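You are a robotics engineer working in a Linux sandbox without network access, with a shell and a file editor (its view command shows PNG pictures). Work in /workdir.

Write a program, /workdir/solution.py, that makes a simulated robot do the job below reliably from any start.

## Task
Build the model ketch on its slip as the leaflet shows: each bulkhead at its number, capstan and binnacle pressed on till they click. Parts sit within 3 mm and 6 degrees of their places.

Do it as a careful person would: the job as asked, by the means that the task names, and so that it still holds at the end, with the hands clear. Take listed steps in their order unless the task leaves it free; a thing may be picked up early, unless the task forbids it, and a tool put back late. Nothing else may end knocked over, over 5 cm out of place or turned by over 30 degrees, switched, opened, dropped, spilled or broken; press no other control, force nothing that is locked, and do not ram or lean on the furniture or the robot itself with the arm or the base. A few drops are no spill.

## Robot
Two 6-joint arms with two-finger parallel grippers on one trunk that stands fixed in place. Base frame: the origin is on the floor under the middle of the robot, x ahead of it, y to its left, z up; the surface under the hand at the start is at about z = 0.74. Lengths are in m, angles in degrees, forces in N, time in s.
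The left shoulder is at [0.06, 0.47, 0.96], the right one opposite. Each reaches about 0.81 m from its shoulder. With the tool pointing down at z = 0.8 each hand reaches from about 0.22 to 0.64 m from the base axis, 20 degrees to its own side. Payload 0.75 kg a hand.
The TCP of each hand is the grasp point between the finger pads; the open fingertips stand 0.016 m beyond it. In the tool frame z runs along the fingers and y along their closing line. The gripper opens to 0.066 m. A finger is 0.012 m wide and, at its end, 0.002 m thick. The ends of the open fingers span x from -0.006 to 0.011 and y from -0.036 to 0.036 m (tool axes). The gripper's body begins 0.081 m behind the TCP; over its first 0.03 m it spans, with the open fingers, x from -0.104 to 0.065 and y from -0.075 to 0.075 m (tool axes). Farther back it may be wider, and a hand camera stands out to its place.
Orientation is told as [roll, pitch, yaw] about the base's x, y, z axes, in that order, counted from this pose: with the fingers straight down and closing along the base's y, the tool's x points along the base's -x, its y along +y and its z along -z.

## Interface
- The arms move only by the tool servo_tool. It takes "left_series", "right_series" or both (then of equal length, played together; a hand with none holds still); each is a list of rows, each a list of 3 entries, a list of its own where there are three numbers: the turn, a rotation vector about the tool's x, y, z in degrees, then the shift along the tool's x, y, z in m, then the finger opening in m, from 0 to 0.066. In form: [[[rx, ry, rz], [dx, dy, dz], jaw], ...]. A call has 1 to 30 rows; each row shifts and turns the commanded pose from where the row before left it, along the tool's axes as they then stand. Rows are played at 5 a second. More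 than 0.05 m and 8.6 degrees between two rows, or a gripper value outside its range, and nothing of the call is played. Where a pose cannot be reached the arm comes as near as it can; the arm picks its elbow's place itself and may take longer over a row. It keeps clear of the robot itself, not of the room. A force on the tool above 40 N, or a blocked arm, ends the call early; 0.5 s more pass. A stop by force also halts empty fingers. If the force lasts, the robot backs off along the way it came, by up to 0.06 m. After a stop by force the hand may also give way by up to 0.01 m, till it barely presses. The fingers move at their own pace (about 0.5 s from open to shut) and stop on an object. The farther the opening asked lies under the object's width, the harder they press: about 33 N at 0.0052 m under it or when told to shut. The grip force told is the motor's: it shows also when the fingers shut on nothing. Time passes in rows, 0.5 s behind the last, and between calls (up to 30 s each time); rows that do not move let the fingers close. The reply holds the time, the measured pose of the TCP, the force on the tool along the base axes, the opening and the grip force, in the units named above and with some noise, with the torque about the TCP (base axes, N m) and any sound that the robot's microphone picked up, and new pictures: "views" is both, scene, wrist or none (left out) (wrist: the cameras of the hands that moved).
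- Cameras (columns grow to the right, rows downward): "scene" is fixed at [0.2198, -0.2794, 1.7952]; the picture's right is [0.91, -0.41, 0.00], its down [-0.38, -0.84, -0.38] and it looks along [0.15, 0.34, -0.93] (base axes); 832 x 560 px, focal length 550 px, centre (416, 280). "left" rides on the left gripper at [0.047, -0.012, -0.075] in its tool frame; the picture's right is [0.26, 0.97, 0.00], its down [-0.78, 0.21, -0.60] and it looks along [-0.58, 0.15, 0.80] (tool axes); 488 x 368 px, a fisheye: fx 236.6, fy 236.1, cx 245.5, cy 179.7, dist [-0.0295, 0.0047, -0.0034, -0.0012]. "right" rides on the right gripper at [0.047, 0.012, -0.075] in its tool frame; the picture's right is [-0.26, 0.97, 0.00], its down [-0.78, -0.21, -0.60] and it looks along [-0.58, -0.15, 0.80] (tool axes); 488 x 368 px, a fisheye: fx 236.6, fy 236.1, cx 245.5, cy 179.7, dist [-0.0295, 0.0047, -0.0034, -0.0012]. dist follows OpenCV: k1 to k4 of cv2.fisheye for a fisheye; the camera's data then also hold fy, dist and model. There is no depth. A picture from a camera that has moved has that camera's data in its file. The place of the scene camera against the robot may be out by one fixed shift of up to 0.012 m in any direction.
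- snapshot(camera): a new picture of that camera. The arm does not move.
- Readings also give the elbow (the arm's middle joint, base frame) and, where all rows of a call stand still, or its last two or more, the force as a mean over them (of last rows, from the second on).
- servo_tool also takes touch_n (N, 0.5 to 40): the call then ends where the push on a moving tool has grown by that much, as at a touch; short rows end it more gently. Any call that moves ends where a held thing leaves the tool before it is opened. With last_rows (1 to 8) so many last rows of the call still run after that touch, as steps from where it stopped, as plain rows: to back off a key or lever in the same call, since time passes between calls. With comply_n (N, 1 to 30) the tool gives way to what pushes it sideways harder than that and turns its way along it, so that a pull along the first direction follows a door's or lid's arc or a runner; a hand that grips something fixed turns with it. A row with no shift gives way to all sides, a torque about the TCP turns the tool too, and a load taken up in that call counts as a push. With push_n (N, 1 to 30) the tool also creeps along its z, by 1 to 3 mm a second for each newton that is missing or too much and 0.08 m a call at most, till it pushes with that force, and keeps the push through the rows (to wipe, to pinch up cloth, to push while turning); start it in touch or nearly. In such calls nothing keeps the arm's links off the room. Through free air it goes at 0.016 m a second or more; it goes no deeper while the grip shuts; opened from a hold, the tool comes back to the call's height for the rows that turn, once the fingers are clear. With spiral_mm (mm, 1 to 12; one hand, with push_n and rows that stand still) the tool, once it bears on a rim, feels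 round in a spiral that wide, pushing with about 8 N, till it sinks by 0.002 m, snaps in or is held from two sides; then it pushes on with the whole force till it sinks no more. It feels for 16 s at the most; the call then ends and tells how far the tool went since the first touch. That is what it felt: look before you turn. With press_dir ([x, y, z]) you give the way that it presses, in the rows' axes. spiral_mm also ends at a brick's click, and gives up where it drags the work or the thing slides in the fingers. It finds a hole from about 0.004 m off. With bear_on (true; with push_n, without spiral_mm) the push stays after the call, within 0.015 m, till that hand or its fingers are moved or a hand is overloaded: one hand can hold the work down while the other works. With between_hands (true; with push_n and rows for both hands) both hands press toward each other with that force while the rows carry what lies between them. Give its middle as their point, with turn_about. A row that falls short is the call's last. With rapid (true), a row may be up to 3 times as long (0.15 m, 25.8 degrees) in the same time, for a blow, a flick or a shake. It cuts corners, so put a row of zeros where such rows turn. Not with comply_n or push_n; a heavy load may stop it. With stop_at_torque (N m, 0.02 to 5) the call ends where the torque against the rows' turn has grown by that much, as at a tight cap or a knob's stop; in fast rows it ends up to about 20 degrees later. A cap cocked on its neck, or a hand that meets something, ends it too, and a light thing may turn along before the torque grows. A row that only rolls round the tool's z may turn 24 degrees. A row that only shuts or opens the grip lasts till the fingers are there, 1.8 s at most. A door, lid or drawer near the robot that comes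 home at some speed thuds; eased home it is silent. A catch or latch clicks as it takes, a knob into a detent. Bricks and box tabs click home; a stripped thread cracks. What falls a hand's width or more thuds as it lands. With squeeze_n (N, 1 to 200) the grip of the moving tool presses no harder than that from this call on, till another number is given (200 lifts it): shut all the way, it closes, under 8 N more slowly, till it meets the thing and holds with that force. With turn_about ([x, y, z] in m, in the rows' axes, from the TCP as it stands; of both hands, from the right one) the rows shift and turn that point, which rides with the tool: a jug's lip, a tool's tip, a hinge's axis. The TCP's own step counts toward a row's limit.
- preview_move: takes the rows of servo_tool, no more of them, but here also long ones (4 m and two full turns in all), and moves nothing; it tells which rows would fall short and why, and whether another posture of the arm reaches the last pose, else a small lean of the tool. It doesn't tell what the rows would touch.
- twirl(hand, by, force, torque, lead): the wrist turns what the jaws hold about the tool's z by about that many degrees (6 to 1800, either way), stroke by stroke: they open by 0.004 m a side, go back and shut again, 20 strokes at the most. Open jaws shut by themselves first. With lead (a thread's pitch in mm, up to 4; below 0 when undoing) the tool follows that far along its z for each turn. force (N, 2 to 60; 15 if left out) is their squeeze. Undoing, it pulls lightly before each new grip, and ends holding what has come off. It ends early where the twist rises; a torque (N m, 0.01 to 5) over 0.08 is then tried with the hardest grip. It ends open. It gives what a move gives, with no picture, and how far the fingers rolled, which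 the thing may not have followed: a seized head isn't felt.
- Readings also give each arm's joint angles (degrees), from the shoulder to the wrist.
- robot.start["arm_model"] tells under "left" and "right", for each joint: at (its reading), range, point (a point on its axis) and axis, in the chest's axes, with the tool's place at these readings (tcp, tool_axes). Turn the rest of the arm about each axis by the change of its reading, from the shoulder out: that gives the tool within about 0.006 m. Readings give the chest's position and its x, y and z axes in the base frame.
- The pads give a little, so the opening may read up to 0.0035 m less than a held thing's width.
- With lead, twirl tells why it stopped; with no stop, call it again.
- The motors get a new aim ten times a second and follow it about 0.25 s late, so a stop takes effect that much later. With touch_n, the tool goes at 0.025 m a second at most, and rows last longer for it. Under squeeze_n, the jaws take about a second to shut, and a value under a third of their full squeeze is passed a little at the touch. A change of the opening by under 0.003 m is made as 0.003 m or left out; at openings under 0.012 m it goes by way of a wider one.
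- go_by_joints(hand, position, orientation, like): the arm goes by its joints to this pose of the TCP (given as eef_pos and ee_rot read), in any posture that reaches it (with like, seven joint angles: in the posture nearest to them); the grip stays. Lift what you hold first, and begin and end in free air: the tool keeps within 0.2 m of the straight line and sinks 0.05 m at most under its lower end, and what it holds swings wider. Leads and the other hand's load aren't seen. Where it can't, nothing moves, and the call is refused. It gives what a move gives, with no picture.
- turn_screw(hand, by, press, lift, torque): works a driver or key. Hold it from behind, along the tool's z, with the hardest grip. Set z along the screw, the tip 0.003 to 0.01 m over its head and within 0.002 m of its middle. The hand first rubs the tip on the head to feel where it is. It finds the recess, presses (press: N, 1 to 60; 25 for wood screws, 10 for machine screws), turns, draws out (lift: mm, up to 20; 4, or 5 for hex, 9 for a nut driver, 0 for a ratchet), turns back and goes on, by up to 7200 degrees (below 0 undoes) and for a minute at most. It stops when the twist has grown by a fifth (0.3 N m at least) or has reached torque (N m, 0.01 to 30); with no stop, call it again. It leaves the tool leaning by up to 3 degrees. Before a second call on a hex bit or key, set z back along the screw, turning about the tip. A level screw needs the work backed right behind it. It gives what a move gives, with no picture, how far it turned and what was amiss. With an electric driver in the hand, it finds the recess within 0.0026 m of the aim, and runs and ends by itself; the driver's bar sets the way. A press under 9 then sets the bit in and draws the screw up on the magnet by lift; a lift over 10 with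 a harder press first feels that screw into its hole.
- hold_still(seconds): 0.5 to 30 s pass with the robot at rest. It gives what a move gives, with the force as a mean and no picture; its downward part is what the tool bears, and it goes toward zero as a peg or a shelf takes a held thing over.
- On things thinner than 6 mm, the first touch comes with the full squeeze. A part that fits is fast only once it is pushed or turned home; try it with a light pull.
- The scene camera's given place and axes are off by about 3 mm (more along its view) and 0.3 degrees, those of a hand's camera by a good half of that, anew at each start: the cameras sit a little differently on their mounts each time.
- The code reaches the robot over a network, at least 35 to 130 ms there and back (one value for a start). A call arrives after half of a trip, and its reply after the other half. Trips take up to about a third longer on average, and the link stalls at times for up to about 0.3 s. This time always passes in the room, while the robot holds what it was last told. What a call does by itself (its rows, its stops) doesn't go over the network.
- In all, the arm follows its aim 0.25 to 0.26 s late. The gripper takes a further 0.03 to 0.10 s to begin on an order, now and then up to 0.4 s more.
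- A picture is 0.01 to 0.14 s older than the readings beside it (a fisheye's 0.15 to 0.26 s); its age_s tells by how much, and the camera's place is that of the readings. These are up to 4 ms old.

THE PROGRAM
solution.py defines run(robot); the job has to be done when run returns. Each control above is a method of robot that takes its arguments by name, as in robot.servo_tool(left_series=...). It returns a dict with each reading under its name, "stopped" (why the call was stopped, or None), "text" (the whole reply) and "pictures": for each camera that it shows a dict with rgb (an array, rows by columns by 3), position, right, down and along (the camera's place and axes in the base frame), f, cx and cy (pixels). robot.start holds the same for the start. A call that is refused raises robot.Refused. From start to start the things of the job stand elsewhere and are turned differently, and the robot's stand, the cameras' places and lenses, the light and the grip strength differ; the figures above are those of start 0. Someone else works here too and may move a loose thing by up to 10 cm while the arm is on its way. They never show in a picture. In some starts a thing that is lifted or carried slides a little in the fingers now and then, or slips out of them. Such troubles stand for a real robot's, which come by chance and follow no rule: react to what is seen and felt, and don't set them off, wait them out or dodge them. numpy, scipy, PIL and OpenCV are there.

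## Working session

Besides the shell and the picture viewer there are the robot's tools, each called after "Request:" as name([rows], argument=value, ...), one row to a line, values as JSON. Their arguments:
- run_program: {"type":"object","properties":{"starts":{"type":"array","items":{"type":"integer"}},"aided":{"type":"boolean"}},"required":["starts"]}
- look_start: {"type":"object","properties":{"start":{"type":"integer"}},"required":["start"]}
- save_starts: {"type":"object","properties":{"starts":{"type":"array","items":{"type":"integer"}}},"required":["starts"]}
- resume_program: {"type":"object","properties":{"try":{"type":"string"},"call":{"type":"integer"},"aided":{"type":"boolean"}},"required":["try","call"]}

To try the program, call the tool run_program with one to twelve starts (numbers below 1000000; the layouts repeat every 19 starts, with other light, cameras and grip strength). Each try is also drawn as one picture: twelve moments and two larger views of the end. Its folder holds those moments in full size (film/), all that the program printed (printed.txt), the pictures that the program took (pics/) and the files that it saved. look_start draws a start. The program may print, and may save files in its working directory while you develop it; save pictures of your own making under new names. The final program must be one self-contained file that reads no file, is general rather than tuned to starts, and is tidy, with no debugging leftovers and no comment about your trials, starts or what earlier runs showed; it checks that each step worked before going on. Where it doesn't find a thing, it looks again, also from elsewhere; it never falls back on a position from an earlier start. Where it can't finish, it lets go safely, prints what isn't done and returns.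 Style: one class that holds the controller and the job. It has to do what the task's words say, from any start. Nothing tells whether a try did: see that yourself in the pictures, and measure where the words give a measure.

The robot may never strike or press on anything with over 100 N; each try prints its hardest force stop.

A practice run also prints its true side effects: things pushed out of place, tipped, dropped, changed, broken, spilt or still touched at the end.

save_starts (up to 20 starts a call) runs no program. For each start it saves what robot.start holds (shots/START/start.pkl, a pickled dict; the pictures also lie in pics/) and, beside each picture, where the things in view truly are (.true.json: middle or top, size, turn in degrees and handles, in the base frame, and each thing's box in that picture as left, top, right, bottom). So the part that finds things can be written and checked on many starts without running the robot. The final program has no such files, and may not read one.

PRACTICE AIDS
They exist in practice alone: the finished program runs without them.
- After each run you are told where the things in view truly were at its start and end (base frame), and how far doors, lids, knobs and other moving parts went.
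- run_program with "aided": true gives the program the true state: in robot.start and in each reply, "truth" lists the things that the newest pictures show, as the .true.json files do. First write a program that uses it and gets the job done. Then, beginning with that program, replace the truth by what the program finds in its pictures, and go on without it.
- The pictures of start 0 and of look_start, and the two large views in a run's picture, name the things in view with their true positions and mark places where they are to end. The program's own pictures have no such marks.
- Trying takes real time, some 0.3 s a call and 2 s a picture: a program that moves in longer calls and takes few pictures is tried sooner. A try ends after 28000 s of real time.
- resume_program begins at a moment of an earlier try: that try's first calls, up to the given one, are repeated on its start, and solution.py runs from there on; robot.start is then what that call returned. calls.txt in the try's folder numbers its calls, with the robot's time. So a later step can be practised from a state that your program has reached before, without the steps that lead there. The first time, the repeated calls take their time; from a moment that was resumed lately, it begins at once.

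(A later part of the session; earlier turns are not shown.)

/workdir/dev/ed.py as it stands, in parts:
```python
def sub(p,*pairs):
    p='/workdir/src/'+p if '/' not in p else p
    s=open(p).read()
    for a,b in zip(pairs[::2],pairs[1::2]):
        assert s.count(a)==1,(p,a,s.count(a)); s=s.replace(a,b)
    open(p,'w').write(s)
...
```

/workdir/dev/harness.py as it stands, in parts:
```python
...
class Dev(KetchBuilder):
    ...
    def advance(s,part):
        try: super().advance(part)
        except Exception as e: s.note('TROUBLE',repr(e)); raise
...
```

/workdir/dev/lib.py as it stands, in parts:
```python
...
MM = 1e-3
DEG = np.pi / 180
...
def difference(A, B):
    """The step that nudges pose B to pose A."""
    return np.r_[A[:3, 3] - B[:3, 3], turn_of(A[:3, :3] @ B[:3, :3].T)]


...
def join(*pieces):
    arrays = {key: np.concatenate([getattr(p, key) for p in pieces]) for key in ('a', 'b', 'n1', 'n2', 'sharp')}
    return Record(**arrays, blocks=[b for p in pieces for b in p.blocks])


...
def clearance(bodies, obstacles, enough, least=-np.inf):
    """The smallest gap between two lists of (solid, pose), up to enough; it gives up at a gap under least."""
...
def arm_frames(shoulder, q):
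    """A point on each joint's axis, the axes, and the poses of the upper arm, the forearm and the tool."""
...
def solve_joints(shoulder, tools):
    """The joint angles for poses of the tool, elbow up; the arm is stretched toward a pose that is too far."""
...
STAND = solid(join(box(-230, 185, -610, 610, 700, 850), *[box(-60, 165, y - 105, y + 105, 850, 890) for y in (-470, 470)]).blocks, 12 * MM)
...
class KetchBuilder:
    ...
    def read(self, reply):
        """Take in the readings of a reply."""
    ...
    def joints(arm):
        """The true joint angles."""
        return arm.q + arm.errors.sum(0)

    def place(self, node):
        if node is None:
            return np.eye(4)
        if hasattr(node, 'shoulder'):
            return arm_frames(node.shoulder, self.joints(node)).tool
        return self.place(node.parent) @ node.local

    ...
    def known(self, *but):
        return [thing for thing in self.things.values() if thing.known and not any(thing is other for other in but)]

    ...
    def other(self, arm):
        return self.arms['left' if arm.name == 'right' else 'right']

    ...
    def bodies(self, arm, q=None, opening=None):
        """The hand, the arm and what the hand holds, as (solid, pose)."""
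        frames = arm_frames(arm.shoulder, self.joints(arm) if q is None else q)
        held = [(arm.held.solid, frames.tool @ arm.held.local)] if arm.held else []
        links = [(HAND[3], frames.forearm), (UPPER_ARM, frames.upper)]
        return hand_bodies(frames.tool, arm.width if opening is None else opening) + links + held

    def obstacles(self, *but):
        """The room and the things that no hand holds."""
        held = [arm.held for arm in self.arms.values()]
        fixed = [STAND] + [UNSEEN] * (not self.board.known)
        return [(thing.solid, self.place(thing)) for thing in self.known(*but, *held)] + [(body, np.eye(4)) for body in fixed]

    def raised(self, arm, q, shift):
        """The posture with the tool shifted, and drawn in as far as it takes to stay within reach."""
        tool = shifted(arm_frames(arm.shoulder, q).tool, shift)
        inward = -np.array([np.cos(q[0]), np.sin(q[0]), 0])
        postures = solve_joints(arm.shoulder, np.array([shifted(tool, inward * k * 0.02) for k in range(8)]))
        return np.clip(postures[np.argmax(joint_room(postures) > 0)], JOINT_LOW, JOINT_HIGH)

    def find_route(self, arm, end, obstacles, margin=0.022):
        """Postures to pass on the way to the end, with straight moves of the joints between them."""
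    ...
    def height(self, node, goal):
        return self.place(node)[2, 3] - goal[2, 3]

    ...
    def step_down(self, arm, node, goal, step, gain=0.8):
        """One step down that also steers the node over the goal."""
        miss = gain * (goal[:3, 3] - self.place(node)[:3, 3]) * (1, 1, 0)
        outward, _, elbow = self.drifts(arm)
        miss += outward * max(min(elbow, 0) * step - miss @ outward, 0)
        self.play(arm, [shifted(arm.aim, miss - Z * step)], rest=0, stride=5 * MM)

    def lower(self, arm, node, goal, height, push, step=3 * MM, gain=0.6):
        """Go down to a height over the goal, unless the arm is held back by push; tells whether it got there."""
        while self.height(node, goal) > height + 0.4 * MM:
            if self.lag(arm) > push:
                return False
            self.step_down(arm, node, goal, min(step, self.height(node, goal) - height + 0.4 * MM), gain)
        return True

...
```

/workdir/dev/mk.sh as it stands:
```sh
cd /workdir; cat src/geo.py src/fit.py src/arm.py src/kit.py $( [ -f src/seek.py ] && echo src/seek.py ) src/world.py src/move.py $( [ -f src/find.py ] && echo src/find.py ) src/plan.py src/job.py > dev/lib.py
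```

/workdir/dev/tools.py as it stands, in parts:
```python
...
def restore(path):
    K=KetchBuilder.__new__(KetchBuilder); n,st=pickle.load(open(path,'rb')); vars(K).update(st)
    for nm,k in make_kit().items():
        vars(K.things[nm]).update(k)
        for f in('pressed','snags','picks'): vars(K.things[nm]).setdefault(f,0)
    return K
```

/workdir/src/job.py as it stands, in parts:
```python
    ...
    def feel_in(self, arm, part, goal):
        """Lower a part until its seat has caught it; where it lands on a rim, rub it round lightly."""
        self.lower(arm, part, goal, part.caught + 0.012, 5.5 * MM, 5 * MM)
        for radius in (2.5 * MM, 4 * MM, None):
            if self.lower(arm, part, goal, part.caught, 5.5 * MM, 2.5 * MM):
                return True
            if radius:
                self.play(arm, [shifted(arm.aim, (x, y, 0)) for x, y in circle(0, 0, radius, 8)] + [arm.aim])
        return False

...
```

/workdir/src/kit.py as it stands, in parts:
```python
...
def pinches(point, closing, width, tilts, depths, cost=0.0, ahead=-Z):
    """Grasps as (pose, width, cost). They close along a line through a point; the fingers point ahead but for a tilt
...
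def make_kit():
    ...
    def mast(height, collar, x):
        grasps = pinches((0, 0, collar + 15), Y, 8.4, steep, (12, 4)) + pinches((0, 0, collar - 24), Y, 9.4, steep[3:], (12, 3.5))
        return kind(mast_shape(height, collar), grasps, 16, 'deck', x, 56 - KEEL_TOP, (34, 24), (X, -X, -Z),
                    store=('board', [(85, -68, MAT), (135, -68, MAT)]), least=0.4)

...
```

View /workdir/v/a.png

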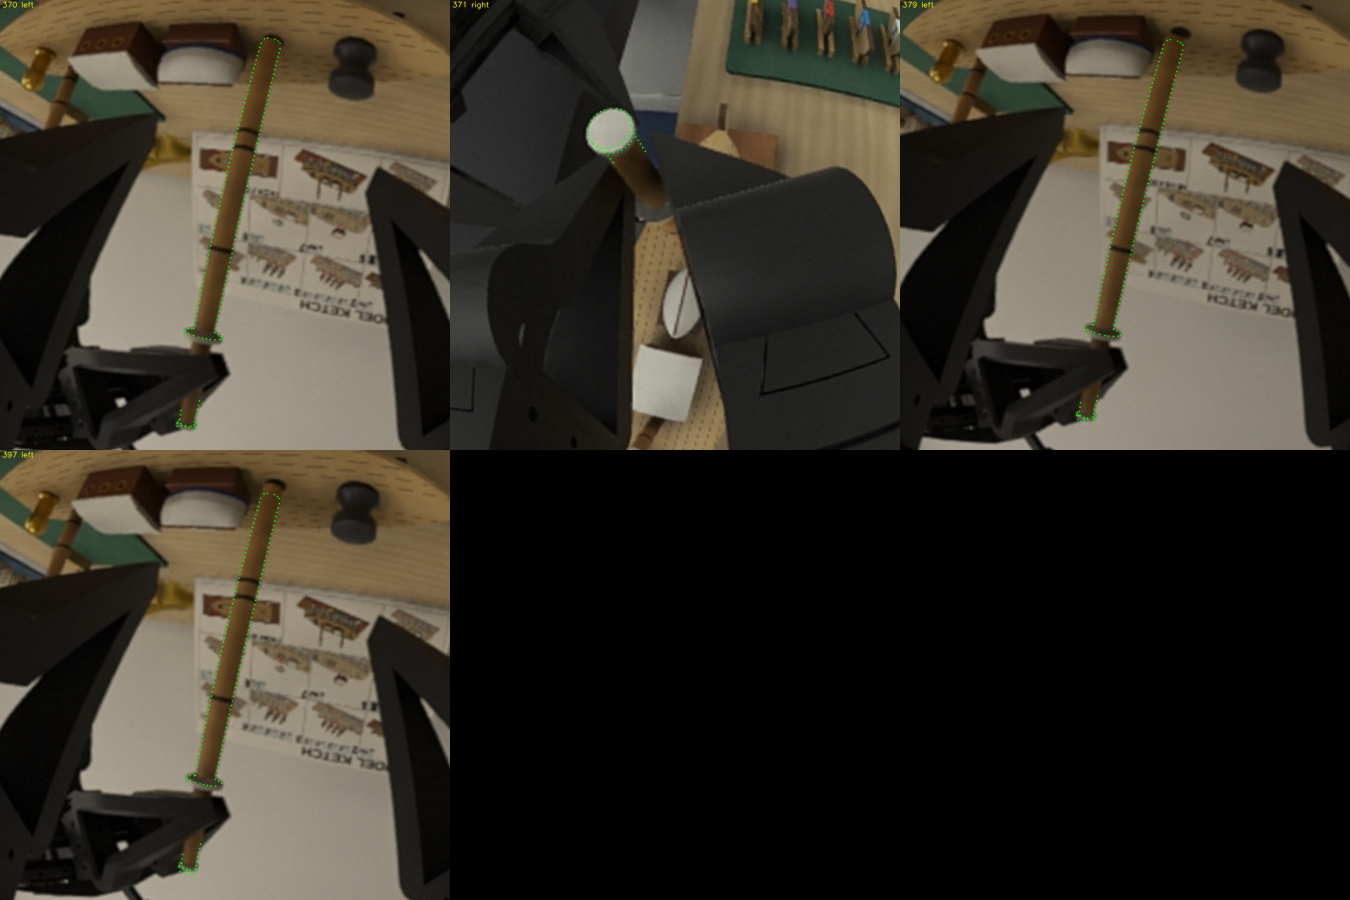

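```bash
cd /workdir; cat > dev/c33.py <<'E'
# capture statistics: miss at the entry height for every feel
import glob,re,sys,numpy as np
ENTRY={'deck':16,'capstan':12,'binnacle':12,'cabin':10,'dinghy':7,'short mast':34,'tall mast':34}
out={}
for r in sys.argv[1:]:
  for d in sorted(glob.glob(f'/workdir/runs/{r}_start*')):
    L=open(d+'/steps.txt').read().split('\n'); name=None; steps=[]
    for l in L:
        m=re.search(r'see_held \w+ (.*) \[rec',l)
        if m: name=m.group(1); steps=[]
        m=re.search(r'step \[(.*?)\] \[(.*?)\] lag (\S+)',l)
        if m: steps.append((*map(float,m.group(1).split()),float(m.group(3))))
        m=re.search(r'feel (\w+) (\d+)',l)
        if m and steps:
            e=ENTRY.get(name,50); s=min(steps,key=lambda s:abs(s[2]-e-.3))
            out.setdefault(name,[]).append('%s%s/%.1f'%(m.group(1)[0],m.group(2),np.hypot(*s[:2])))
for k,v in out.items(): print(k,' '.join(v))
E
python3 dev/c33.py 025 026 027
```

```text
deck T5/0.8 F9/3.1 F7/1.6 T5/2.2 F6/0.4 T4/0.4 T5/0.9 T4/0.7 T4/0.7 T4/0.4 T6/0.6
capstan F6/0.5 T6/0.5 T5/1.3 T4/1.3 T4/0.4 T4/0.9 T4/0.7 T4/0.3 T7/0.0 T4/0.9
binnacle T4/1.1 T3/1.6 T4/0.7 T5/1.1 T4/1.0 T4/0.7 T4/0.9
cabin T4/0.6 T4/0.5 T3/2.1 T7/0.1 T5/1.0 T5/0.4 T5/0.6
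short mast F4/0.8 T7/0.8 T6/0.5 T5/1.1 T6/0.7 T7/0.9
dinghy T4/0.5 T4/0.3 T3/0.6 T4/0.5 T5/1.2 T5/0.5
tall mast T6/1.3 F5/1.2 T7/0.7 T6/1.0 F6/2.6 F6/3.8 F7/2.1 F7/1.9 F7/0.7 F7/1.5 F7/1.8 F7/2.1 T6/0.7
```

```bash
cd /workdir; mkdir -p bak/ctx8; cp -r src dev/harness.py bak/ctx8/; cat dev/use.sh; cat > dev/m9.py <<'E'
RESUME='/workdir/runs/027_start2/cp_tallmast.pkl'
VERBOSE=True
def main(d):
    d.read(d.robot.start); p=d.things['tall mast']
    for k in range(2):
        try: d.advance(p)
        except RuntimeError as e: break
E
sh dev/use.sh m9
```

```text
cd /workdir; sh dev/mk.sh; cat dev/lib.py dev/harness.py dev/$1.py > solution.py; python3 -m pyflakes solution.py 2>/dev/null | head; python3 -c "import ast;ast.parse(open('solution.py').read())"
```

Request:
resume_program(try="027_start2", call=347, aided=true)

```text
start 2: the program ran to its end; ended at 740 s after 52 calls; force stops 0; side effects: ship main is still touched; picture: runs/028_start2/film.png
truly, at the start (base frame, m): keel building slip middle [0.475, 0.065, 0.791], turned 102.0 degrees; bulkhead middle [0.41, 0.365, 0.773], turned -2.0 degrees; bulkhead middle [0.542, 0.36, 0.773], turned -2.0 degrees; bulkhead middle [0.322, 0.369, 0.773], turned -2.0 degrees; bulkhead middle [0.586, 0.358, 0.773], turned -2.0 degrees; bulkhead middle [0.454, 0.364, 0.773], turned -2.0 degrees; bulkhead middle [0.366, 0.367, 0.773], turned -2.0 degrees; bulkhead middle [0.498, 0.362, 0.773], turned -2.0 degrees; ship deck middle [0.453, -0.242, 0.76], turned 0.0 degrees; ship cabin middle [0.385, -0.372, 0.761], turned -160.0 degrees; dinghy middle [0.31, -0.41, 0.753], turned -167.0 degrees; short mast middle [0.54, -0.358, 0.816], turned -90.0 degrees; tall mast middle [0.59, -0.358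, 0.841], turned -90.0 degrees; capstan middle [0.452, -0.433, 0.751], turned -5.0 degrees; binnacle middle [0.516, -0.413, 0.749], turned -15.0 degrees; ship fittings board middle [0.455, -0.29, 0.755], turned -90.0 degrees
truly, at the end (base frame, m): keel building slip middle [0.296, 0.023, 0.791], turned 88.0 degrees; bulkhead middle [0.41, 0.365, 0.773], turned -2.0 degrees; bulkhead middle [0.542, 0.36, 0.773], turned -2.0 degrees; bulkhead middle [0.322, 0.369, 0.773], turned -2.0 degrees; bulkhead middle [0.586, 0.358, 0.773], turned -2.0 degrees; bulkhead middle [0.454, 0.364, 0.773], turned -2.0 degrees; bulkhead middle [0.366, 0.367, 0.773], turned -2.0 degrees; bulkhead middle [0.498, 0.362, 0.773], turned -2.0 degrees; ship deck middle [0.296, 0.021, 0.838], turned 88.0 degrees; ship cabin middle [0.294, -0.014, 0.843], turned 88.0 degrees; dinghy middle [0.296, 0.041, 0.851], turned 88.0 degrees; short mast middle [0.293, -0.049, 0.864], turned 43.0 degrees; tall mast middle [0.297, 0.077, 0.931], turned -53.0 degrees; capstan middle [0.3, 0.119, 0.843], turned -91.0 degrees; binnacle middle [0.292, -0.091, 0.846], turned -69.0 degrees; bulkhead board middle [0.454, 0.364, 0.75], turned -92.0 degrees
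```

```bash
cd /workdir; ls runs | tail -3; grep -v "see " runs/028_start2/steps.txt | sed -n '/close_in/,$p' | head -44 | cut -c1-170
```

```text
027_start2
027_start4
028_start2
[361] close_in right tall mast (0.295 0.075 0.796 y-70 t0) 0.04
[362]         play 6 q 51.83 28.89 71.33 53.35 59.58 102.97 lead 0.14 -0.55 0.33 0.31 -0.36 -0.30 tau -0.43 -1.53 -0.32 0.18 0.59 0.02
[363]         play 1 q 51.89 29.05 71.35 53.28 59.38 102.75 lead 0.15 -0.57 0.76 0.65 -0.58 -0.57 tau -0.89 -2.86 -2.44 0.62 -0.47 -0.02
[363]       step [ 1.3 -0.1 54.7] [-0.2 -0.2  0.2] lag 2.6 F [2.9, 1.6, 5.7] w 6.7
[364]         play 1 q 51.95 29.10 72.00 53.49 58.95 102.20 lead 0.25 -0.57 0.72 0.73 -0.64 -0.54 tau -0.73 -1.97 -1.96 0.46 -0.46 -0.03
[364]       step [ 1.  -1.2 50.7] [-0.3 -0.2  0.2] lag 2.1 F [2.9, 2.2, 4.2] w 7.0
[365]         play 1 q 52.23 29.24 72.53 53.88 58.22 101.75 lead 0.22 -0.44 0.41 0.56 -0.41 -0.40 tau -0.86 -2.02 -1.88 0.45 -0.40 -0.00
[365]       step [-0.3 -0.3 47. ] [-0.2 -0.2  0.1] lag 1.9 F [2.8, 1.6, 4.2] w 7.0
[366]         play 1 q 52.38 29.45 72.86 54.11 57.78 101.30 lead 0.18 -0.34 0.28 0.56 -0.33 -0.35 tau -0.87 -2.64 -2.41 0.58 -0.51 -0.04
[366]       step [-0.4 -0.3 43.6] [-0.2 -0.2  0.2] lag 2.0 F [3.1, 2.1, 5.3] w 7.0
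[367]         play 1 q 52.41 29.87 72.91 54.17 57.67 101.15 lead 0.19 -0.54 0.33 0.67 -0.45 -0.50 tau 0.07 -1.84 -0.56 0.20 0.66 -0.02
[367]       step [-0.5 -1.1 39.2] [-0.4 -0.1  0.2] lag 0.1 F [-0.8, -2.7, 3.4] w 7.0
[368]         play 1 q 52.45 30.11 72.87 54.27 57.52 100.98 lead 0.18 -0.51 0.25 0.65 -0.41 -0.46 tau 0.19 -2.09 -0.70 0.24 0.66 -0.04
[368]       step [-0.3 -0.3 37.3] [-0.4 -0.1  0.2] lag -0.0 F [-1.0, -2.6, 3.8] w 7.0
[370] see_held right tall mast [rec rec]
[371]         play 1 q 52.42 30.20 72.97 54.59 57.42 100.41 lead 0.15 -0.44 0.29 0.49 -0.43 -0.22 tau -0.68 -2.81 -2.54 0.72 -0.49 0.01
[371]       step [-0.7  1.1 36.9] [0.2 0.2 0.4] lag 1.3 F [2.9, 2.5, 5.6] w 7.0
[372]         play 1 q 52.48 30.26 73.00 54.51 57.28 100.55 lead 0.00 -0.49 0.51 0.73 -0.37 -0.67 tau 0.04 -2.02 -1.57 0.46 -0.02 -0.04
[372]       step [-0.8  1.1 36. ] [0.1 0.2 0.3] lag 1.7 F [1.0, 1.2, 4.0] w 7.0
[373]         play 1 q 52.44 30.30 73.41 55.22 57.04 99.70 lead -0.05 -0.46 0.47 0.26 -0.31 -0.30 tau -1.65 -3.21 -3.49 0.83 -1.15 -0.04
[373]       step [-1.6  2.4 34.7] [0.5 0.3 0.5] lag 2.9 F [5.6, 4.4, 6.4] w 7.0
[374]         play 1 q 52.27 30.30 73.82 56.29 56.75 99.03 lead -0.06 -0.45 0.52 -0.53 -0.14 -0.24 tau -2.03 -6.41 -7.37 2.07 -2.63 -0.03
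[374]       step [-2.2  4.3 34.6] [1.  0.7 0.2] lag 5.3 F [9.6, 11.9, 12.5] w 7.0
[375]         play 1 q 52.04 30.32 73.95 56.76 56.80 98.53 lead -0.14 -0.45 0.86 -0.69 -0.22 -0.41 tau -1.96 -6.16 -7.11 2.08 -2.52 -0.01
[375]       step [-1.3  4.4 34.6] [1.3 0.8 0.2] lag 7.8 F [9.3, 11.5, 12.0] w 7.0
[376]         play 9 q 51.71 29.96 74.65 56.90 56.41 98.07 lead 0.19 -0.10 0.17 -0.83 0.17 0.04 tau 0.37 -4.56 -2.77 1.16 -0.11 0.02
[377]         play 9 q 51.55 29.87 74.69 56.67 56.71 98.20 lead 0.35 -0.01 0.12 -0.61 -0.13 -0.09 tau 0.76 -3.17 0.20 0.26 1.53 0.03
[377] feel False 7 [ 2.5 -0.4 34.1] q3 75
[378]         play 2 q 51.57 29.67 73.16 55.15 58.25 100.28 lead 0.13 -2.93 -0.50 0.37 -0.26 -0.08 tau 0.55 3.79 2.71 -0.82 0.16 0.03
[380] see_held right tall mast [rec rec]
[380] plan_fit right tall mast -> (0.000 0.000 0.000 y-158 t0) 0.0s
[380] close_in right tall mast (0.295 0.074 0.796 y-70 t0) 0.04
[381]         play 7 q 51.94 29.24 70.30 51.96 60.08 103.84 lead 0.38 -0.59 0.45 0.23 -0.73 0.10 tau -0.81 -2.42 -2.04 0.49 -0.35 -0.03
[382]         play 1 q 52.11 29.28 70.89 52.19 59.46 103.39 lead 0.45 -0.54 0.40 0.24 -0.68 0.13 tau -0.54 -2.61 -2.54 0.68 -0.59 -0.04
[382]       step [ 1.2 -0.6 53.5] [-0.1 -0.1  0.3] lag 1.4 F [3.0, 3.1, 5.4] w 7.0
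[383]         play 1 q 52.40 29.31 71.66 52.53 58.83 102.79 lead 0.39 -0.45 0.10 0.15 -0.58 0.34 tau -0.80 -2.30 -2.27 0.52 -0.60 -0.05
[383]       step [-0.8 -0.5 49.3] [-0.1 -0.1  0.5] lag 0.7 F [3.1, 2.5, 4.7] w 7.0
[384]         play 1 q 52.52 29.62 71.76 52.62 58.54 102.67 lead 0.35 -0.43 0.13 0.28 -0.64 0.09 tau 0.12 -2.20 -1.17 0.40 0.34 -0.03
[384]       step [-0.6 -0.7 45.8] [-0.2 -0.   0.4] lag 0.7 F [-0.2, -1.0, 4.1] w 7.0
[385]         play 1 q 52.57 29.89 71.90 52.89 58.12 102.21 lead 0.39 -0.36 0.10 0.21 -0.56 0.19 tau -0.28 -2.04 -1.76 0.48 -0.22 -0.05
[385]       step [ 0.7 -0.  43. ] [-0.1 -0.1  0.4] lag 1.4 F [1.8, 1.6, 4.1] w 7.0
[386]         play 1 q 52.74 30.09 72.18 53.10 57.70 101.88 lead 0.30 -0.50 0.22 0.22 -0.47 0.14 tau -0.56 -2.35 -2.08 0.55 -0.36 -0.02
[386]       step [-0.2  0.9 39.9] [-0.1 -0.1  0.4] lag 0.8 F [2.4, 1.9, 4.7] w 7.0
[387]         play 1 q 52.73 30.15 72.43 53.27 57.58 101.46 lead 0.24 -0.54 0.42 0.31 -0.57 0.07 tau -0.67 -2.86 -2.54 0.66 -0.49 -0.04
```

```bash
cd /workdir/dev; cat > p1.py <<'E'
from ed import *
sub('kit.py','''        grasps = pinches((0, 0, collar + 15), Y, 8.4, steep, (12, 4)) + pinches((0, 0, collar - 24), Y, 9.4, steep[3:], (12, 3.5))
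''','''        grasps = pinches((0, 0, collar + 15), Y, 8.4, steep, (12, 4), collar / 80)
        grasps += [grasp for z in (70, collar - 24) for grasp in pinches((0, 0, z), Y, 9.6, steep[3:], (12, 3.5), (z - 70) / 50)]
''')
sub('job.py','''        self.lower(arm, part, goal, part.caught + 0.012, 5.5 * MM, 5 * MM)
        for radius''','''        self.lower(arm, part, goal, part.entry + 1.5 * MM, 5.5 * MM)
        for _ in range(5):
            if np.linalg.norm(difference(self.place(part), goal)[:2]) > 0.6 * MM and self.height(part, goal) > part.entry:
                self.step_down(arm, part, goal, 0.2 * MM)
        self.lower(arm, part, goal, part.caught + 0.012, 5.5 * MM, 5 * MM)
        for radius''')
E
cat ed.py; PYTHONPATH=. python3 p1.py; cd ..; sh dev/mk.sh; cd dev; cat > c34.py <<'E'
from tools import *
import sys
for f in sys.argv[1:]:
    K=restore(f'/workdir/runs/{f}.pkl'); name,goal=K.stuck; arm=K.arms[name]; other=K.other(arm)
    end=goal if goal.ndim==1 else solve_joints(arm.shoulder,goal); start=K.joints(arm)
    print(f,'start',start/DEG,'end',end/DEG,'held',arm.held and arm.held.name)
    obs=[(t.name,[(t.solid,K.place(t))]) for t in K.known(arm.held)]+[('stand',[(STAND,np.eye(4))]),('other',K.bodies(other))]
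    for tag,q in(('start',start),('end',end)):
        T=arm_frames(arm.shoulder,q).tool
        print(tag,T[:3,3],'z',T[:3,2],[(n,round(g/MM,1)) for n,o in obs for g in [clearance(K.bodies(arm,q),o,.03)] if g<.03])
        for sh in (Z*.02,Z*.04,Z*.09,Z*.16,-T[:3,2]*.04,-T[:3,2]*.07,-T[:3,2]*.14):
            q2=K.raised(arm,q,sh); print('   ',sh,[(n,round(g/MM,1)) for n,o in obs for g in [clearance(K.bodies(arm,q2),o,.03)] if g<.03])
    t=time.time(); r=K.find_route(arm,end,K.obstacles()+K.bodies(other)); print(r and len(r),time.time()-t)
E
python3 c34.py 027_start18/cp_stuck197 027_start0/cp_stuck297
```

```text
def sub(p,*pairs):
    p='/workdir/src/'+p if '/' not in p else p
    s=open(p).read()
    for a,b in zip(pairs[::2],pairs[1::2]):
        assert s.count(a)==1,(p,a,s.count(a)); s=s.replace(a,b)
    open(p,'w').write(s)
def cut(p,start,end,new):
    """replace from start (inclusive) up to end (exclusive; None = end of file)"""
    p='/workdir/src/'+p if '/' not in p else p
    s=open(p).read(); assert s.count(start)==1,(p,start,s.count(start)); i=s.index(start); j=len(s) if end is None else s.index(end,i+1)
    open(p,'w').write(s[:i]+new+s[j:])
027_start18/cp_stuck197 start [  14.335   48.767   56.934    0.791   77.637 -132.013] end [  0. -32. 120.   0.  85.   0.] held binnacle
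start [ 0.584 -0.333  0.833] z [-0.06  -0.001 -0.998] [('tall mast', np.float64(5.3))]
    [0.   0.   0.02] [('tall mast', np.float64(4.9))]
    [0.   0.   0.04] [('tall mast', np.float64(10.4))]
    [0.   0.   0.09] [('tall mast', np.float64(21.8))]
    [0.   0.   0.16] []
    [0.002 0.    0.04 ] [('tall mast', np.float64(12.4))]
    [0.004 0.    0.07 ] [('tall mast', np.float64(15.7))]
    [0.008 0.    0.14 ] [('tall mast', np.float64(29.4))]
end [ 0.276 -0.47   1.058] z [ 0.122  0.    -0.993] []
    [0.   0.   0.02] []
    [0.   0.   0.04] []
    [0.   0.   0.09] []
    [0.   0.   0.16] []
    [-0.005 -0.     0.04 ] []
    [-0.009 -0.     0.069] []
    [-0.017 -0.     0.139] []
None 0.2650177478790283
027_start0/cp_stuck297 start [  -3.497   61.098   42.24    47.034   84.947 -153.611] end [ 29.766  55.991  55.699 -43.224  60.241 -86.603] held None
start [ 0.637 -0.359  0.848] z [-0.026  0.732 -0.681] []
    [0.   0.   0.02] []
    [0.   0.   0.04] []
    [0.   0.   0.09] []
    [0.   0.   0.16] []
    [ 0.001 -0.029  0.027] [('bench', np.float64(14.1))]
    [ 0.002 -0.051  0.048] [('bench', np.float64(14.1))]
    [ 0.004 -0.102  0.095] []
end [ 0.645 -0.272  0.814] z [ 0.493 -0.403 -0.771] [('board', np.float64(25.8)), ('short mast', np.float64(5.5)), ('tall mast', np.float64(-9.3))]
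    [0.   0.   0.02] [('short mast', np.float64(8.7)), ('tall mast', np.float64(-9.4))]
    [0.   0.   0.04] [('short mast', np.float64(9.5)), ('tall mast', np.float64(-9.4))]
    [0.   0.   0.09] [('short mast', np.float64(23.4)), ('tall mast', np.float64(-7.9))]
    [0.   0.   0.16] [('tall mast', np.float64(22.6))]
    [-0.02   0.016  0.031] [('short mast', np.float64(14.0)), ('tall mast', np.float64(2.2))]
    [-0.034  0.028  0.054] [('short mast', np.float64(18.7)), ('tall mast', np.float64(11.5))]
    [-0.069  0.056  0.108] []
None 1.5759179592132568
```

```bash
cd /workdir/dev; grep -n "arm.jaw\|helper.jaw\|taker.jaw" ../src/*.py | cut -c1-170; sed -n '/^def clearance/,/^def /p;/^def cheapest/,/^def /p;/^def solid/,/^def /p;/^def aim_off/,/^def /p' ../src/*.py; sed -n '/def guess_usual/,/def verify/p' ../src/find.py
```

```text
../src/find.py:24:                arm.jaw = WIDEST
../src/job.py:8:        arm.jaw = WIDEST
../src/job.py:12:        arm.jaw, _ = self.opening(goal, width, self.obstacles())
../src/job.py:62:        if arm.jaw == 0:
../src/job.py:80:        taker.jaw = WIDEST
../src/job.py:85:        taker.jaw, goal = min(width + 0.014, WIDEST), self.place(part) @ grip
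../src/job.py:120:                helper.jaw = WIDEST
../src/move.py:10:        rows, jaw = [], float(np.clip(arm.jaw, 0, WIDEST))
../src/move.py:52:        if opening != arm.jaw:
../src/move.py:53:            arm.jaw = opening
def cheapest(costs, further):
    """The index of the lowest cost and that cost, given further costs that are only worked out where they matter."""
    found, best = None, np.inf
    for flat in np.argsort(costs, axis=None):
        index = np.unravel_index(flat, costs.shape)
        if costs[index] >= best:
            break
        total = costs[index] + further(*index)
        if total < best:
            found, best = index, total
    return found, best


# ---------------------------------------------------------------- shapes
# A shape is a list of edges (two ends, the normals of the two faces, sharp or not) to be matched with pictures,
# and a list of convex blocks that hide what lies behind them. Sizes are given in mm.

def block(points):
def solid(blocks, step=4 * MM):
    """Convex blocks made ready for measuring gaps: their planes, and points along their edges."""
    points = [b.corners for b in blocks]
    for b in blocks:
        hull = ConvexHull(b.corners)
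        normals = hull.equations[:, :3]
        face, k = np.nonzero(np.sum(normals[:, None] * normals[hull.neighbors], 2) < 0.9999)
        for p, q in zip(b.corners[hull.simplices[face, k - 1]], b.corners[hull.simplices[face, k - 2]]):
            points.append(np.linspace(p, q, min(int(np.linalg.norm(q - p) / step), 100) + 2))
    points = np.concatenate(points)
    low, high = points.min(0), points.max(0)
    points = points[np.unique(np.round(points / min(0.6 * step, 3 * MM)), axis=0, return_index=True)[1]]
    planes = [np.r_[np.c_[b.normals, b.offsets], sides[(sides[:, :3] @ b.normals.T).max(1) < 0.95]] for b in blocks
              for sides in [np.r_[np.c_[np.eye(3), -b.corners.max(0)], np.c_[-np.eye(3), b.corners.min(0)]]]]
    return Record(points=points, low=low, high=high, centre=(low + high) / 2, radius=np.linalg.norm(high - low) / 2,
                  normals=np.concatenate(planes)[:, :3], offsets=np.concatenate(planes)[:, 3],
                  starts=np.cumsum([0] + [len(some) for some in planes[:-1]]))


def clearance(bodies, obstacles, enough, least=-np.inf):
def clearance(bodies, obstacles, enough, least=-np.inf):
    """The smallest gap between two lists of (solid, pose), up to enough; it gives up at a gap under least."""
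    gap = enough
    centres = np.array([apply(B, b.centre) for b, B in obstacles])
    radii = np.array([b.radius for b, _ in obstacles])
    for a, A in bodies:
        for k in np.flatnonzero(np.linalg.norm(centres - apply(A, a.centre), axis=1) < radii + a.radius + gap):
            b, B = obstacles[k]
            for body, other, T in ((b, a, inverse(B) @ A), (a, b, inverse(A) @ B)):
                points, reach = apply(T, other.points), max(gap, 0)
                points = points[((points > body.low - reach) & (points < body.high + reach)).all(1)]
                if not len(points):
                    continue
                heights = body.normals @ points.T + body.offsets[:, None]
                gap = min(gap, np.maximum.reduceat(heights, body.starts).min())
                if gap < least:
                    return gap
    return gap


# ---------------------------------------------------------------- pictures

def make_view(picture):
def aim_off(tries):
    """Where to aim beside the measured seat after so many tries that landed on its rim."""
    return (tries > 1) * 0.9 * MM * np.array([np.cos(2.4 * tries), np.sin(2.4 * tries), 0])


SNAGS = 4


class KetchBuilder:
    """Builds the ketch: keeps an estimate of the arms, cameras and things, plans the moves and does the job."""

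    def __init__(self, robot):
        self.robot = robot
        self.cov = np.zeros((0, 0))
        self.nodes = []
        self.arms = {name: self.add_arm(name) for name in ('left', 'right')}
        self.read(robot.start)
        self.scene = self.add_node(name='scene', arm=None)
        self.put(self.scene, None, make_view(robot.start['pictures']['scene']).told, 8 * MM, 0.3 * DEG)
        self.things = {name: self.add_node(name=name, known=False, lost=True, touched=False, clicked=False, pressed=False,
                                           sights=(), tries=0, picks=0, snags=0, **kind)
                       for name, kind in make_kit().items()}
        self.bench, self.slip, self.rack, self.board, *self.parts = self.things.values()
        self.deck = self.things['deck']

    # ------------------------------------------------------------ the estimate
    # Cameras and things hang on an arm, on one another or on the room. One Kalman filter holds the errors of them all
    # and of the arms' joint readings, so every picture of a known thing also calibrates the arm that took it.

    def add_node(self, size=6, **fields):
        slots = np.arange(size) + len(self.cov)
        self.cov = np.pad(self.cov, (0, size))
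        self.nodes.append(Record(slots=slots, parent=None, local=np.eye(4), **fields))
        return self.nodes[-1]

    def add_arm(self, name):
        start = self.robot.start
        model, chest = start['arm_model'][name], np.array(start['chest position'])
        arm = self.add_node(12, name=name, shoulder=chest + model['point'][1], errors=np.zeros((2, 6)), q=None,
                            aim=None, synced=False, jaw=WIDEST, held=None, calibrated=False)
        self.cov[arm.slots, arm.slots] = np.r_[JOINT_OFFSETS, JOINT_WOBBLE] ** 2
        lens = make_view(start['pictures'][name])
        mount = inverse(read_pose(start[name + '_eef_pos'], start[name + '_ee_rot'])) @ lens.told
        arm.camera = self.add_node(name=name, arm=arm, lens=lens)
        self.put(arm.camera, arm, mount, 1.5 * MM, 0.2 * DEG)
        return arm

    def read(self, reply):
        """Take in the readings of a reply."""
        for name, arm in self.arms.items():
            self.set_joints(arm, read_pose(reply[name + '_eef_pos'], reply[name + '_ee_rot']))
            arm.width = reply[name + '_width']
            if arm.held and any(sound in reply['text'] for sound in ('snap', 'click')):
                arm.held.clicked = True
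        self.reply = reply

    def set_joints(self, arm, tool):
        """The part of a joint's error that depends on the posture is forgotten as the arm moves."""
        q = solve_joints(arm.shoulder, tool)
        kept = 1.0 if arm.q is None else np.exp(-np.linalg.norm(q - arm.q) / (60 * DEG))
        slots = arm.slots[6:]
        self.cov[slots] *= kept
        self.cov[:, slots] *= kept
        self.cov[slots, slots] += (1 - kept ** 2) * JOINT_WOBBLE ** 2
        arm.errors[1] *= kept
        arm.q = q

    @staticmethod
    def joints(arm):
        """The true joint angles."""
        return arm.q + arm.errors.sum(0)

    def place(self, node):
        if node is None:
            return np.eye(4)
        if hasattr(node, 'shoulder'):
            return arm_frames(node.shoulder, self.joints(node)).tool
        return self.place(node.parent) @ node.local

    def put(self, node, parent, local, shift, angle, pivot=None):
        """Start a node's estimate afresh; shift and angle are its standard deviations in the parent's axes."""
        node.parent, node.local, node.known, node.lost = parent, local, True, False
        self.cov[node.slots] = self.cov[:, node.slots] = 0
        self.loosen(node, shift, angle, pivot)

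    def hang(self, node, parent, shift, angle):
        """Hang a node on another parent, where it is."""
        self.put(node, parent, inverse(self.place(parent)) @ self.place(node), shift, angle)

    def loosen(self, node, shift, angle, pivot=None):
        """Allow that the node has shifted, and turned about a point of its parent; a round thing's spin never shows."""
        spread = swing(node.local, node.local[:3, 3] if pivot is None else pivot, shift, angle)
        if len(getattr(node, 'turns', ())) > 2:
            spread[3:] -= np.outer(node.local[:3, 2], node.local[:3, 2] @ spread[3:])
        self.cov[np.ix_(node.slots, node.slots)] += spread @ spread.T

    def motions(self, node, point):
        """How each of the filter's errors shifts and turns a point that rides on the node."""
        out = np.zeros((6, len(self.cov)))
        while node is not None:
            if hasattr(node, 'shoulder'):
                frames = arm_frames(node.shoulder, self.joints(node))
                out[:, node.slots] = np.tile(np.c_[np.cross(frames.axes, point - frames.points), frames.axes].T, 2)
            else:
                axes = self.place(node.parent)[:3, :3]
                out[:3, node.slots[:3]] = out[3:, node.slots[3:]] = axes
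                out[:3, node.slots[3:]] = np.cross(axes.T, point - self.place(node)[:3, 3]).T
            node = node.parent
        return out

    def correct(self, errors):
        for node in self.nodes:
            if hasattr(node, 'shoulder'):
                node.errors += errors[node.slots].reshape(2, 6)
            else:
                node.local = nudged(node.local, errors[node.slots])

    # ------------------------------------------------------------ looking

    def known(self, *but):
        return [thing for thing in self.things.values() if thing.known and not any(thing is other for other in but)]

    def shapes(self, *but):
        return [(thing.shape, self.place(thing)) for thing in self.known(self.bench, *but)]

    def set_screens(self, view):
        """Bring the view's pose up to date and note what the hands hide in it."""
        view.pose = self.place(view.camera)
        view.screens = [screen for arm in self.arms.values() for screen in self.screens(arm, own=arm is view.camera.arm)]

    def screens(self, arm, q=None, own=False):
        frames = arm_frames(arm.shoulder, self.joints(arm) if q is None else q)
        return [(hand_screen(round(arm.width, 3), own), frames.tool)] + [(FOREARM, frames.forearm)] * (not own)

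    def measure(self, view, thing, least=None):
        """Fit a thing to a picture and, if it fits, let the filter learn from it."""
        for final in (False, True):
            self.set_screens(view)
            prior = self.place(thing)
            motions = self.motions(thing, prior[:3, 3]) - self.motions(view.camera, prior[:3, 3])
            cov = motions @ self.cov @ motions.T + np.diag(MODEL_ERROR ** 2)
            fit = match_shape(view, thing.shape, prior, np.linalg.cholesky(cov), self.shapes(thing))
            fit.good = fit.count >= 15 and fit.share >= (least or thing.least)
            if not fit.good:
                return fit
            gain, step = self.cov @ motions.T @ np.linalg.inv(cov), difference(fit.pose, prior)
            self.correct(gain @ step)
            if final or np.linalg.norm(step[3:]) < 1.5 * DEG:
                self.cov -= gain @ (cov - fit.cov) @ gain.T
                self.cov = (self.cov + self.cov.T) / 2
                self.set_screens(view)
                return fit

    def snap(self, camera):
        view = make_view(self.robot.snapshot(camera=camera.name)['pictures'][camera.name])
        view.camera = camera
        return view

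    def observe(self, view, *things):
        """Measure things and what they stand on; tells for each whether it was seen (None: out of sight)."""
        links = []
        for thing in things:
            line = []
            while thing is not None and not hasattr(thing, 'shoulder'):
                line, thing = [thing] + line, thing.parent
            links += [link for link in line if not any(link is other for other in links)]
        fits = {thing.name: self.measure(view, thing) for thing in links}
        return {name: True if fit.good else False if fit.count >= 30 else None for name, fit in fits.items()}
    def guess_usual(self, view, part):
        """Suppose a part to be in its store, in its seat or lying level, if the picture suggests it."""
        base = self.things[part.store[0]] if part.store else None
        others = [other.local[:3, 3] for other in self.known(part) if other.parent is base and not other.lost]
        places = [(base, pose(place)) for place in np.multiply(part.store[1] if base else (), MM)
                  if not any(np.linalg.norm(place - other) < 0.01 for other in others)]
        host = self.things[part.host]
        places += [(host, part.seat)] * (self.slip is self.root(host) and part.touched)
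        if places:
            scores = coat_scores([view], part.coats, np.array([self.place(parent) @ local for parent, local in places]))
            if scores.max() > 0.15:
                self.put(part, *places[scores.argmax()], (0.6 * MM, 1.5 * MM, 0.5 * MM + 4 * MM * part.touched), DEG)
                return True
        T = self.level_pose(view, part, MAT * MM) if part is self.deck else None
        if T is not None:
            self.put(part, None, T, (0.01, 0.01, 3 * MM), 1.5 * DEG)
            self.measure(view, part)
        return T is not None

    def verify(self, thing):
```

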